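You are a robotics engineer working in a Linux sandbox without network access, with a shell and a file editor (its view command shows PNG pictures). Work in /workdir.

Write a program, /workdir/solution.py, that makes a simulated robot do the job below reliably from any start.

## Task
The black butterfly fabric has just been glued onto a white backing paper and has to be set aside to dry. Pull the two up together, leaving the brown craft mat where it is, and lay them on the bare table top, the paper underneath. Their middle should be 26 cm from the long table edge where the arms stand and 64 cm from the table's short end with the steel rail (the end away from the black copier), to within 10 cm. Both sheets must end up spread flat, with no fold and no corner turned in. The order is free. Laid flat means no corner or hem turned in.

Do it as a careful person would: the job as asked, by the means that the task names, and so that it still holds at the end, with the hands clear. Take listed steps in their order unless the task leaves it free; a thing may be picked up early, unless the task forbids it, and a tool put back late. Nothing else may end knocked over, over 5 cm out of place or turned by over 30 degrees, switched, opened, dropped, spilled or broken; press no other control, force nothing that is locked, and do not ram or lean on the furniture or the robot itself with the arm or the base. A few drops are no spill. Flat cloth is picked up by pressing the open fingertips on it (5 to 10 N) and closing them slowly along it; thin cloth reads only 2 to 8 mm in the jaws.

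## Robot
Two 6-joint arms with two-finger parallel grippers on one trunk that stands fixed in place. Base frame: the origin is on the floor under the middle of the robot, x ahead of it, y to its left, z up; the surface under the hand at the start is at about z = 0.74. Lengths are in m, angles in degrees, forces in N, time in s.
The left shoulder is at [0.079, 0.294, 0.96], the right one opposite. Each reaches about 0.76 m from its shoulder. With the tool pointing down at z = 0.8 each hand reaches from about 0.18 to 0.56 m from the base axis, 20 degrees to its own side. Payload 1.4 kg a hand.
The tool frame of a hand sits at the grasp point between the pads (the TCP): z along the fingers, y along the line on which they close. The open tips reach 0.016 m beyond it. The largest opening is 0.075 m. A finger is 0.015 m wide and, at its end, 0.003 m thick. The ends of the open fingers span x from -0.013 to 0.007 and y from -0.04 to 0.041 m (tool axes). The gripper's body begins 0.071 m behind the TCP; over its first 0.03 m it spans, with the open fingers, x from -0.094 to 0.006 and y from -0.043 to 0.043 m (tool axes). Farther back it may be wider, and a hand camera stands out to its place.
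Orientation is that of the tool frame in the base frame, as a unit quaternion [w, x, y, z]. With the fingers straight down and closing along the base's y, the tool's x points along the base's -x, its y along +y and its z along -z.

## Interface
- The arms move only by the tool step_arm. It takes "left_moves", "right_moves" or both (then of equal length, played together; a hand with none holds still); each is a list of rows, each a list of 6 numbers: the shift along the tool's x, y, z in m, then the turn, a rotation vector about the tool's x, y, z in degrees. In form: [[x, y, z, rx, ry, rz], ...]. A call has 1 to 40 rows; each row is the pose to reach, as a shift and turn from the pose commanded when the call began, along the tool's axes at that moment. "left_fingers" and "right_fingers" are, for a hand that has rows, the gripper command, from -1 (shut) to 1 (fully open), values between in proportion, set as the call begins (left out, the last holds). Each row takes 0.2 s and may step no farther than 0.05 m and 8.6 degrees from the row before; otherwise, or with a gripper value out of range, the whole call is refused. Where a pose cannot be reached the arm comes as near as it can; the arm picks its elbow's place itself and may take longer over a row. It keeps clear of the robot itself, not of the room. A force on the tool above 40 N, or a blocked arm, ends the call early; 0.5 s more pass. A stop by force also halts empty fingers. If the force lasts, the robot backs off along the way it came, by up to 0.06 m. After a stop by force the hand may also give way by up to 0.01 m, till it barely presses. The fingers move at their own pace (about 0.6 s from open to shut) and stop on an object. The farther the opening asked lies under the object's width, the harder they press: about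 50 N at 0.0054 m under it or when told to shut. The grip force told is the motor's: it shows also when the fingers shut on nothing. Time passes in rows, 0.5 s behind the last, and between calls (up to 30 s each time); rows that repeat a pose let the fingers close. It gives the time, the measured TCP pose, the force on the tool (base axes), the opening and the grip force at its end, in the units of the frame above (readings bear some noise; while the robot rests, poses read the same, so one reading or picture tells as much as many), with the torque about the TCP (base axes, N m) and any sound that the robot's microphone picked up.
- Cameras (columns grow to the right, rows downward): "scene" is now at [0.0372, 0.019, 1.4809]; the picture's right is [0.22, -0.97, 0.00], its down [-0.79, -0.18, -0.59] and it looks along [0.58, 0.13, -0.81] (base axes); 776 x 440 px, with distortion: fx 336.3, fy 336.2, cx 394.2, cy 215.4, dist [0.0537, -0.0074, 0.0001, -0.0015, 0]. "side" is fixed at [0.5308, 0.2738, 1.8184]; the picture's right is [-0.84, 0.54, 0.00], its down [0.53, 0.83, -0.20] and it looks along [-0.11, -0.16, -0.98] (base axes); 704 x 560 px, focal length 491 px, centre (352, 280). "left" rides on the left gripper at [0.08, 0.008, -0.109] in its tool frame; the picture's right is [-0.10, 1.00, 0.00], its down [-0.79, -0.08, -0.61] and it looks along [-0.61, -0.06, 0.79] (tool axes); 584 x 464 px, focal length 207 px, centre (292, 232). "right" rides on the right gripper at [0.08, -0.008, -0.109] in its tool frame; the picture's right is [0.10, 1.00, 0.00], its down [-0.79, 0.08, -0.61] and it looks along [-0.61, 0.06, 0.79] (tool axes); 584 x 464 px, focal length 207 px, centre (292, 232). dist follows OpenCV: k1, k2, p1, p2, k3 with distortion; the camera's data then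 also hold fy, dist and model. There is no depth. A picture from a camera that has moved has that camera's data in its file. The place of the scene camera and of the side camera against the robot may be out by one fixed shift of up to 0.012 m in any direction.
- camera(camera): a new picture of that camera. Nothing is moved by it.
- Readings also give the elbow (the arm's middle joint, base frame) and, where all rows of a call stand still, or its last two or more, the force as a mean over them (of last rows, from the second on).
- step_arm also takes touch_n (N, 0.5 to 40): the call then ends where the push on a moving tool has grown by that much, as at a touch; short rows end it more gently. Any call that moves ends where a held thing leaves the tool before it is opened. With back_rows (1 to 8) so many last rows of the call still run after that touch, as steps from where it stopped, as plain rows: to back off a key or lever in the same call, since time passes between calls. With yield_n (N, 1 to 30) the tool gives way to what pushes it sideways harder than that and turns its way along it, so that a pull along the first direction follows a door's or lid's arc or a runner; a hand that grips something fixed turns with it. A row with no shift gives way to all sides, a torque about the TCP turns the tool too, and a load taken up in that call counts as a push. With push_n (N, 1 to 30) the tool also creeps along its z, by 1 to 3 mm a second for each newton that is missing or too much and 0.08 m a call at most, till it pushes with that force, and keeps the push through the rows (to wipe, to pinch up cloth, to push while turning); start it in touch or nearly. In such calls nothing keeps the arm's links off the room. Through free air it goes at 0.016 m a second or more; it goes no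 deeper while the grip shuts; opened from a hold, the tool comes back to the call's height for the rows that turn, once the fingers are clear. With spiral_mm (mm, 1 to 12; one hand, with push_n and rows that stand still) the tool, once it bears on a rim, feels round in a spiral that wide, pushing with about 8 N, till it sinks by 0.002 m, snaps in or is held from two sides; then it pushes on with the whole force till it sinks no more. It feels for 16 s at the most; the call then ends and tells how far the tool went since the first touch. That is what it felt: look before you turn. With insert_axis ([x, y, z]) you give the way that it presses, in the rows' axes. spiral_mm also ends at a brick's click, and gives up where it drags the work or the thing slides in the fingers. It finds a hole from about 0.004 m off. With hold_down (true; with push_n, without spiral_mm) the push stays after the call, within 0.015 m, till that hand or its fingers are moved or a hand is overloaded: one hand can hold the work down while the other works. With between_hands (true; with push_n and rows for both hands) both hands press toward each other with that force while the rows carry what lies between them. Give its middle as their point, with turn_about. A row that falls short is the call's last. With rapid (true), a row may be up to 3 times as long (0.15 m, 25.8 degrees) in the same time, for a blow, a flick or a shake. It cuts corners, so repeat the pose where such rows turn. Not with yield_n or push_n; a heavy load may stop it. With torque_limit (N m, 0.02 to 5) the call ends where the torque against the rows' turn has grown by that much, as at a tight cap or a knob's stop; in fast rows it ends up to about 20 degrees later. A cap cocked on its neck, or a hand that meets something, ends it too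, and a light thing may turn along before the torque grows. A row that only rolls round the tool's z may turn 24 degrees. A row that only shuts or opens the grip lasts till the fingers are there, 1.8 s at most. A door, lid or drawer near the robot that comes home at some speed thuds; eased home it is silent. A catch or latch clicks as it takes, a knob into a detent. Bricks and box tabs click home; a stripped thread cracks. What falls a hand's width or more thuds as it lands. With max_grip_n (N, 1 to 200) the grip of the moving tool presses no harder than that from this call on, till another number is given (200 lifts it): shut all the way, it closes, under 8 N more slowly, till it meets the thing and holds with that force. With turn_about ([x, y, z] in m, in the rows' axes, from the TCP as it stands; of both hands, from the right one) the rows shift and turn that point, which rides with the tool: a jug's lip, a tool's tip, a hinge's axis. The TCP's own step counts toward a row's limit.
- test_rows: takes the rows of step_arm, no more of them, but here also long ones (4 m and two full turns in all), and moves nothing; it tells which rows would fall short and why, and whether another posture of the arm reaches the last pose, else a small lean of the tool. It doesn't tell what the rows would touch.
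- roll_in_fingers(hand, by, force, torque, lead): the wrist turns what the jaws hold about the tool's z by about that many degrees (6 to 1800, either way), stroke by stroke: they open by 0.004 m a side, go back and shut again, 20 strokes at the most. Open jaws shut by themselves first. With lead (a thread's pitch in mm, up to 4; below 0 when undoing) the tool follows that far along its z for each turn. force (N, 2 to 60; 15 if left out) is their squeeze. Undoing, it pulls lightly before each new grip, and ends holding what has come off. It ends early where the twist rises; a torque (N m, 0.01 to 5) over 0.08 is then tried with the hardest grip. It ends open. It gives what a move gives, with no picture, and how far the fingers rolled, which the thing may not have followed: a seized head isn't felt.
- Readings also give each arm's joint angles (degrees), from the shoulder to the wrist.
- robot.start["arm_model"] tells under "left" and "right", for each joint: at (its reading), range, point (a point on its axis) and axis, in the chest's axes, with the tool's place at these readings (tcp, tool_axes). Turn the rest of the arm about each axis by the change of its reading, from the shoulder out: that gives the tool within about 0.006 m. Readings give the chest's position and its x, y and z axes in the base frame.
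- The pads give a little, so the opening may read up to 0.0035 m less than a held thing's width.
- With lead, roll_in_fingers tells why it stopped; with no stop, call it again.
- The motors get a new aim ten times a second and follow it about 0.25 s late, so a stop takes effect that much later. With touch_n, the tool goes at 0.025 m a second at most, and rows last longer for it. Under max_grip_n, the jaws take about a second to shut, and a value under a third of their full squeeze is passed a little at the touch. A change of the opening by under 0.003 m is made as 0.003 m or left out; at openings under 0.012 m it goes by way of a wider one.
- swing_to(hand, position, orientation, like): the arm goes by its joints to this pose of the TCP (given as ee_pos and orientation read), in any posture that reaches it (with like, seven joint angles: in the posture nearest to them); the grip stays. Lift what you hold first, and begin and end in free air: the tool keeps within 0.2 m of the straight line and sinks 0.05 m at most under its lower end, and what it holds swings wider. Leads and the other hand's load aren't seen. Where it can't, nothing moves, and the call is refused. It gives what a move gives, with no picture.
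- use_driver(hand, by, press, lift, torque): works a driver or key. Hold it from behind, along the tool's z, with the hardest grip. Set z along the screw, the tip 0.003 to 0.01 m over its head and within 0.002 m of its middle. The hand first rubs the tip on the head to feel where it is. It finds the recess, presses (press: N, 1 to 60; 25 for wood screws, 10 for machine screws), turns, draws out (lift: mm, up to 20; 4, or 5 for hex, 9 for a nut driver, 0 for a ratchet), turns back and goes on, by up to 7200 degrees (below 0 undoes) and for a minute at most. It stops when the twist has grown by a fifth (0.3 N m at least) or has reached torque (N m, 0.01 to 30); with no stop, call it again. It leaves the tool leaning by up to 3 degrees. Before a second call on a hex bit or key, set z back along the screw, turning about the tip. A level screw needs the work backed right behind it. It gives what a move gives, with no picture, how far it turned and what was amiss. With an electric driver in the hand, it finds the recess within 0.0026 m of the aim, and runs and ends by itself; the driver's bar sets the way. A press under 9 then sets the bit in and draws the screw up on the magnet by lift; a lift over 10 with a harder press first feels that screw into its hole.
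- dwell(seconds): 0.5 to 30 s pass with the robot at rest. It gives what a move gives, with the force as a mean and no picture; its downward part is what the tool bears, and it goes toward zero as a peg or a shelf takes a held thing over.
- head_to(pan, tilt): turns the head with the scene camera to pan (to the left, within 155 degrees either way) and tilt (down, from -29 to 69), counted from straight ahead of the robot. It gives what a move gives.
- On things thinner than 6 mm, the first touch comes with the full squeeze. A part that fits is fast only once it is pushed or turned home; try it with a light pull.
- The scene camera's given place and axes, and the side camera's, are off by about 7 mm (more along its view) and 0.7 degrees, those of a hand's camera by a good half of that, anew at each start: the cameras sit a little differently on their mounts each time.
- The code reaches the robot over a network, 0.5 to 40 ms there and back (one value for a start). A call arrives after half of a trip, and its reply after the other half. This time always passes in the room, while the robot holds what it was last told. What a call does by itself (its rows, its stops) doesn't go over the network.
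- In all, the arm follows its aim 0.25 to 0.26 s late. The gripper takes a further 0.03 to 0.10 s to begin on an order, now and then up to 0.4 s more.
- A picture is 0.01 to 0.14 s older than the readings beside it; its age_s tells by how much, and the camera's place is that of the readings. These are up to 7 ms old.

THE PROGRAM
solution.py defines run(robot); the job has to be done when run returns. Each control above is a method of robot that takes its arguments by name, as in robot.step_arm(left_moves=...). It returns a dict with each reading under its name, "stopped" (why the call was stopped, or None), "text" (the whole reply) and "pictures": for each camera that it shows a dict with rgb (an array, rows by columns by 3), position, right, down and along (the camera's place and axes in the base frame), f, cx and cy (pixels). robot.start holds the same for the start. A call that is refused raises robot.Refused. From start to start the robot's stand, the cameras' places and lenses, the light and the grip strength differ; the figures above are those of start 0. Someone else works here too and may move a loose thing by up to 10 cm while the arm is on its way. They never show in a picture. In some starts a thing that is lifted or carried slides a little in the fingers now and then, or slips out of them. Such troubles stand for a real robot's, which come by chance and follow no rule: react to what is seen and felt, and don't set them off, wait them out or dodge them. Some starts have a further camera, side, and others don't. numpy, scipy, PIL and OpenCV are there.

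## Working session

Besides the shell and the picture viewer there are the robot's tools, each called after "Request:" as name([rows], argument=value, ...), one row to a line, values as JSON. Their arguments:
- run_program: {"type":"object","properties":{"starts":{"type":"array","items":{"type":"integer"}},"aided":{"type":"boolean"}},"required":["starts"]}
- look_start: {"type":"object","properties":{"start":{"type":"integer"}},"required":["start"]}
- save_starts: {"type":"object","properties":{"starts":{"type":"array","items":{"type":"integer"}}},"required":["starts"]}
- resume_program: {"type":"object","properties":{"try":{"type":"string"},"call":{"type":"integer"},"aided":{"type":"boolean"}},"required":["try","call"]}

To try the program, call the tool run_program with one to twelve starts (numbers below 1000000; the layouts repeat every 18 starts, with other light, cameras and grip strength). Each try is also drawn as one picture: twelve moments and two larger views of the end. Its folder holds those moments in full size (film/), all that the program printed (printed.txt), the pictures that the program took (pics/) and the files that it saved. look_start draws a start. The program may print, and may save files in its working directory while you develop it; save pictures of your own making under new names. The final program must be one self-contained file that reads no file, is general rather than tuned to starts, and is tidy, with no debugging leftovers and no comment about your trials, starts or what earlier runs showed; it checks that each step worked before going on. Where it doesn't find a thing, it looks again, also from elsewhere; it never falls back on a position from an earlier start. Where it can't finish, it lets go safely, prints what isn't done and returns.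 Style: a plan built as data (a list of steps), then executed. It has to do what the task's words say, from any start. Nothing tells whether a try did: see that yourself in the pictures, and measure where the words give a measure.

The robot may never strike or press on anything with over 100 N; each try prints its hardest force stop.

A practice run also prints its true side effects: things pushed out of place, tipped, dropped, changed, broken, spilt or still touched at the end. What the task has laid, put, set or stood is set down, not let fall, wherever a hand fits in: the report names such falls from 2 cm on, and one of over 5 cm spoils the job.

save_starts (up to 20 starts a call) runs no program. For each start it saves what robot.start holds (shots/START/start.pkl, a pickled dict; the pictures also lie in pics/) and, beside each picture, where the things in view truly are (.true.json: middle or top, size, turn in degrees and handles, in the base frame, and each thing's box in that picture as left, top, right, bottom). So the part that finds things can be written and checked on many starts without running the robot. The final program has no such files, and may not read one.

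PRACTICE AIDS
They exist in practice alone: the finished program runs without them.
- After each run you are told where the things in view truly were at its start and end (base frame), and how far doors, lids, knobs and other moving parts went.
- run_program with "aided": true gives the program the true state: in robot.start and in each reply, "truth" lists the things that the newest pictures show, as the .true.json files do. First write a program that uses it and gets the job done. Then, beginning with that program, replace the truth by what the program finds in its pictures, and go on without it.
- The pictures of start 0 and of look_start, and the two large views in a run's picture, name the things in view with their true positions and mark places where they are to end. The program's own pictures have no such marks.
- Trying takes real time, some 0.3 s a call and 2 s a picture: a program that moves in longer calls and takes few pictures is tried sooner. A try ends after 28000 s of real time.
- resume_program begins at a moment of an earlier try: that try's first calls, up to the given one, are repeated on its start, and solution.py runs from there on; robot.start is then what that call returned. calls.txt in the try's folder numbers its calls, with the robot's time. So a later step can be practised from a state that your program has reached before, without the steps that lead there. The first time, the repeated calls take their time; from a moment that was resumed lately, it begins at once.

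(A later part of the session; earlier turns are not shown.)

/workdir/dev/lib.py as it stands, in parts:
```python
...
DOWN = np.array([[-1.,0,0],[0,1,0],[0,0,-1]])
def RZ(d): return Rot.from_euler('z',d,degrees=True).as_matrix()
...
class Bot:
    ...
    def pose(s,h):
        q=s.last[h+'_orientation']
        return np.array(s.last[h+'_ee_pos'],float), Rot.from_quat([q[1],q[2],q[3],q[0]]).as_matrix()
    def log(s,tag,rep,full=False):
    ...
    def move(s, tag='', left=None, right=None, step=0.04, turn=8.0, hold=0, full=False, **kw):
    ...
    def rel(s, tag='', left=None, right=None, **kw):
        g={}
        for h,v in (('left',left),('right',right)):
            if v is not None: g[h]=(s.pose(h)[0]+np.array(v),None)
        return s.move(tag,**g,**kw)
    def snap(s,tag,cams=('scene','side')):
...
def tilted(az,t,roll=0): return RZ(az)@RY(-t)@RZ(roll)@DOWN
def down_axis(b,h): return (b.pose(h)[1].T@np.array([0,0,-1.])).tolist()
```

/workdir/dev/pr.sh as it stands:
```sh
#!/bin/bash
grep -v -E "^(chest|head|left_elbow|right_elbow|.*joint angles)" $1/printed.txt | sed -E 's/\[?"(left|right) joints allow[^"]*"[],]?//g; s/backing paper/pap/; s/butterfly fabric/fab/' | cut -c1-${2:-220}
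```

View /tmp/m.png

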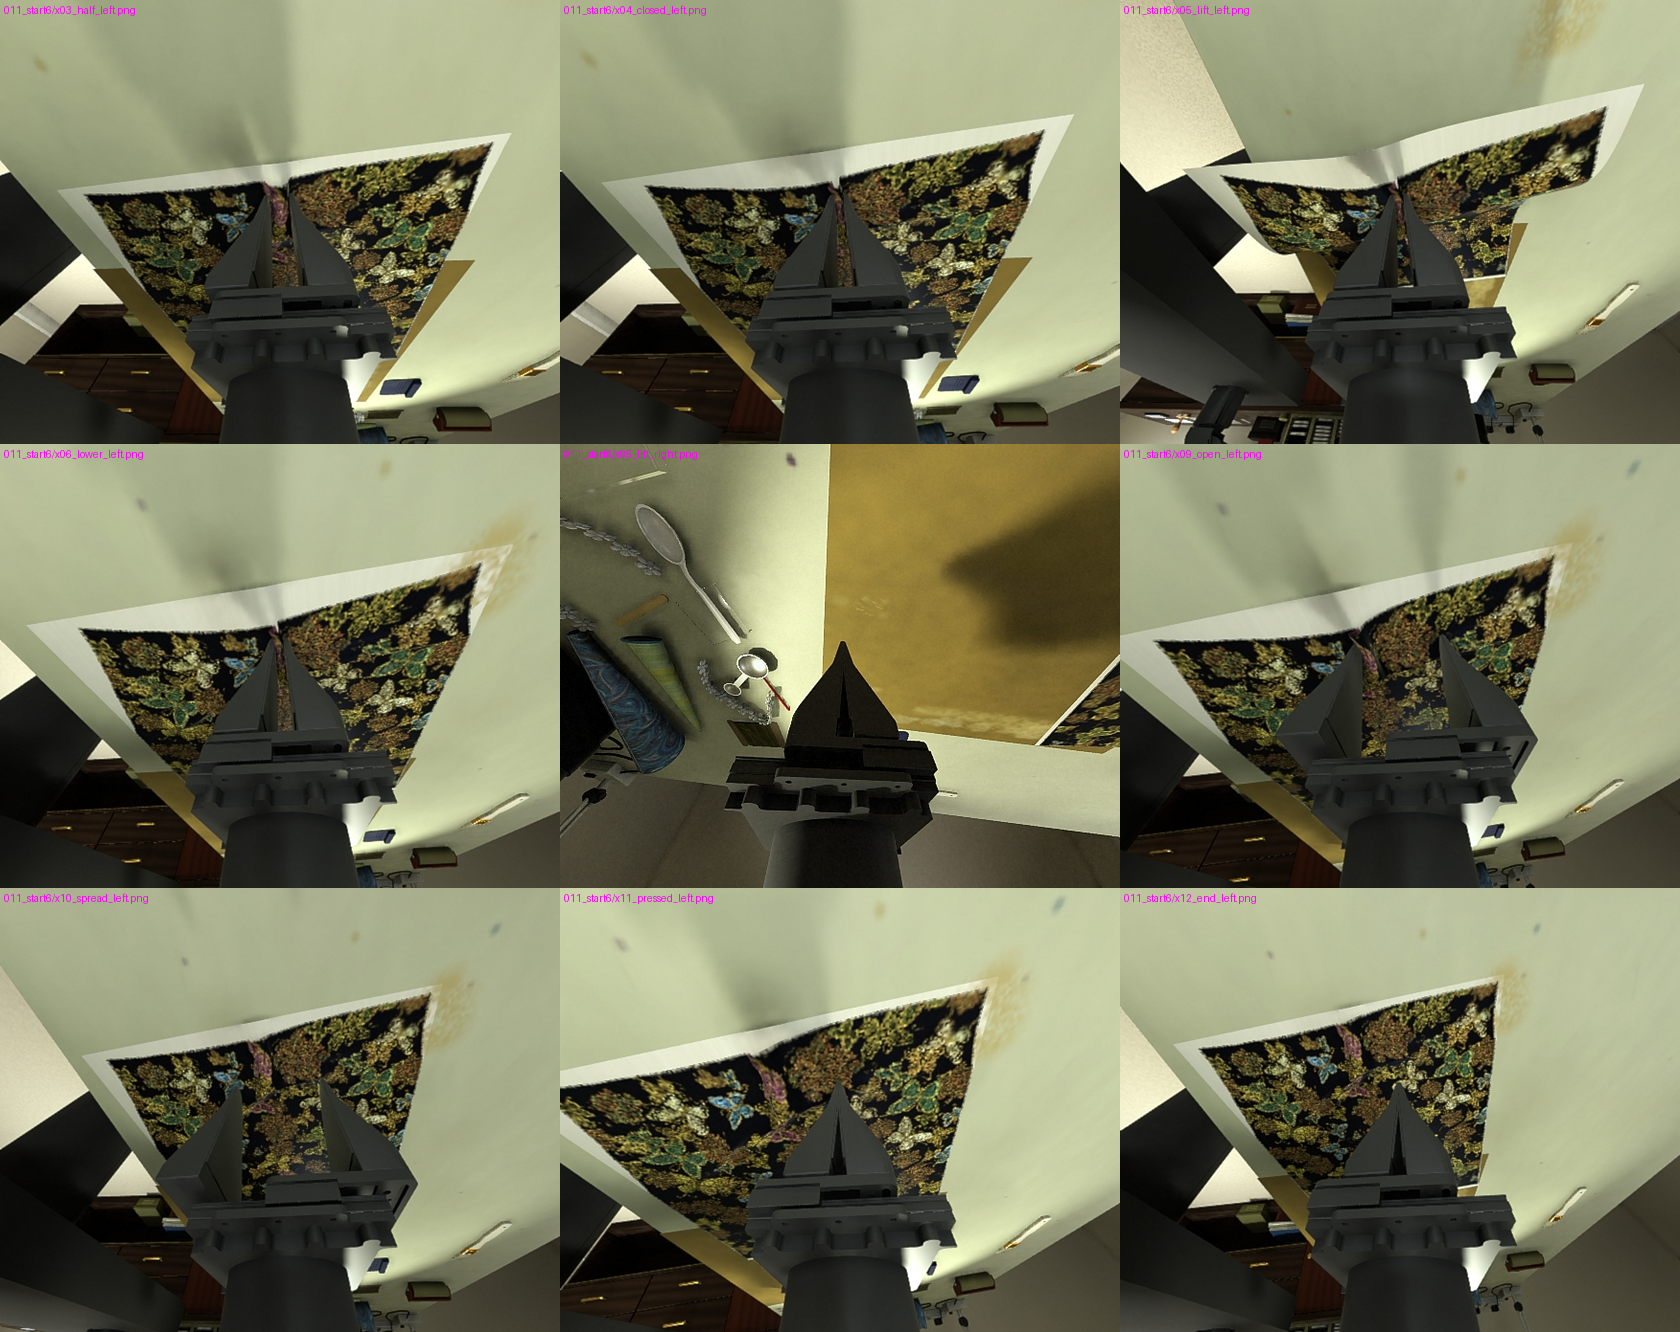

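```bash
cd /workdir; cat >> dev/lib.py <<'EOF'
def truth(b,name='backing paper'):
    rep=b.r.camera(camera='side')
    th=[t for t in rep['truth'] if t['name']==name][0]
    return np.array(th['own_corners']),th
def cmd(w): return w/0.0375-1
def imbalance(b,h):
    R=b.pose(h)[1]
    return float(np.dot(b.last[h+'_ft_torque'],R[:,0]))/max(0.08,10*b.last[h+'_grip_width']/2)
def press(b,h,tag,turn=0.0,n=3,force=10,**kw):
    kw[h+'_moves']=[[0,0,0,turn,0,0]]*n
    b.log(f'{tag} turn={turn:.2f}',b.r.step_arm(push_n=force,**kw))
def level(b,h,tol=0.35,gain=1.6,tries=8):
    prev=0
    for i in range(tries):
        m=imbalance(b,h)
        if abs(m)<tol: return True
        if m*prev<0: gain*=0.65
        press(b,h,'level',gain*np.clip(m,-1,1)); prev=m
    return False
def preslide(b,dy=0.19,dx=0.03):
    b.r.head_to(pan=0,tilt=58)
    RL=tilted(-47,20)
    b.move('above',left=([0.41,-0.075,0.80],RL),right=([0.41,-0.425,0.80],DOWN),left_fingers=-1,right_fingers=-1)
    b.move('above',left=([0.41,-0.075,0.768],RL),right=([0.41,-0.425,0.766],DOWN),hold=1)
    b.rel('pushR',right=[0,0,0],hold=8,push_n=10,hold_down=True)
    b.rel('pushL',left=[0,0,0],hold=6,push_n=3,insert_axis=down_axis(b,'left'))
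    b.rel('slide',left=[dx,dy,0],step=0.015,push_n=3,insert_axis=down_axis(b,'left'))
    b.rel('up',left=[0,0,0.08],right=[0,0,0.12])
def variant(robot,starts):
    X={0:(0.3462,0.1913),3:(0.3076,0.1282),6:(0.3368,0.2046),9:(0.3606,0.1568),12:(0.3566,0.1711),15:(0.308,0.1261)}
    p=robot.start['left_ee_pos']
    v=starts.index(min(starts,key=lambda k:np.hypot(X[k][0]-p[0],X[k][1]-p[1]))); print('variant',v); return v
EOF
cat > dev/e11.py <<'EOF'
def land(b,P,R,w,first=True):
    if first: b.move('above',left=([P[0],P[1],0.79],R),left_fingers=cmd(w))
    b.move('above',left=([P[0],P[1],0.765],R),hold=1,left_fingers=cmd(w))
    b.rel('push',left=[0,0,0],hold=9,push_n=10)
def run(robot):
    b=Bot(robot)
    v=variant(robot,[3,6,9,12,15,0])
    preslide(b)
    b.snap('slid',('side',))
    C,_=truth(b)
    mid=(C[0]+C[1])/2; e=(C[0]-C[1])/np.linalg.norm(C[0]-C[1]); n=np.array([-e[1],e[0],0])
    yaw=np.degrees(np.arctan2(e[1],e[0]))
    R=RZ(yaw-90)@DOWN; P=mid-n*0.025
    if v==4: R=RZ(yaw-135)@DOWN; P=C[1]+(e-n)*0.7071*0.062
    if v==5: R=RZ(yaw)@DOWN; P=mid-n*0.05
    w0=0.06 if v==1 else 0.075
    land(b,P,R,w0); level(b,'left')
    b.snap('level',('left',))
    def squeeze(ws,tag):
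        for w in ws:
            press(b,'left',f'{tag}{w}',0.6*np.clip(imbalance(b,'left'),-1,1),n=2,left_fingers=cmd(w))
            if tag=='open' and w>0.03: level(b,'left',tol=0.6,gain=1.2,tries=3)
            b.snap(tag,('left',))
    if v==3:
        for w in (0.069,0.063,0.056):
            squeeze([w],'close'); b.snap('hump',('side',))
            p,R=b.pose('left')
            b.rel('up',left=[0,0,0.07])
            b.snap('rest',('left','side'))
            if w>0.06: land(b,P,R,0.075,False); level(b,'left')
        return
    squeeze([w for w in (0.064,0.05,0.035,0.02) if w<w0-0.005],'close')
    b.rel('close',left=[0,0,0],hold=3,left_fingers=-1)
    b.snap('closed',('left','side'))
    p,R=b.pose('left')
    if v!=2:
        b.move('lift',left=(p+[0,0.04,0.12],R),step=0.025)
        b.snap('lift',('left','side','right'))
        b.move('lower',left=(np.r_[p[:2]+[0.0,0.12],0.78],R),step=0.025,hold=1)
        b.move('lower',left=(np.r_[p[:2]+[0.0,0.12],0.762],R),step=0.025,hold=1)
    b.rel('push',left=[0,0,0],hold=9,push_n=10)
    b.snap('lower',('left',))
    squeeze([0.02,0.035,0.05,0.062,0.075],'open')
    p,R=b.pose('left')
    b.rel('up',left=[0,0,0.08])
    b.snap('spread',('left','side'))
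    land(b,p,R,0.055,False); level(b,'left')
    squeeze([0.065,0.075],'open')
    b.rel('up',left=[0,0,0.08])
    b.snap('spread2',('left','side'))
    land(b,p-[0.004,0,0],R,0,True)
    b.snap('pressed',('left',))
    b.rel('up',left=[0,0,0.10])
    b.snap('end',('left','side','right'))
EOF
cat dev/lib.py dev/e11.py > solution.py; python3 -c "import solution"; cat > dev/sh.sh <<'EOF'
#!/bin/bash
dev/pr.sh $1 400 | grep -v -E "${2:-right p|craft mat| fab }" | awk '/^##/{printf "%s",$0; next} {print}' | sed -E 's/ +/ /g; s/stop=None//; s/y=\[[^]]*\] //; s/left p=//; s/stop=stopped in row ([0-9]+) \(([a-z]+) hand\): (.{30})[^[]*/STOP \1 \3 /; s/, /,/g'
EOF
chmod +x dev/sh.sh
```

```text
(no output)
```

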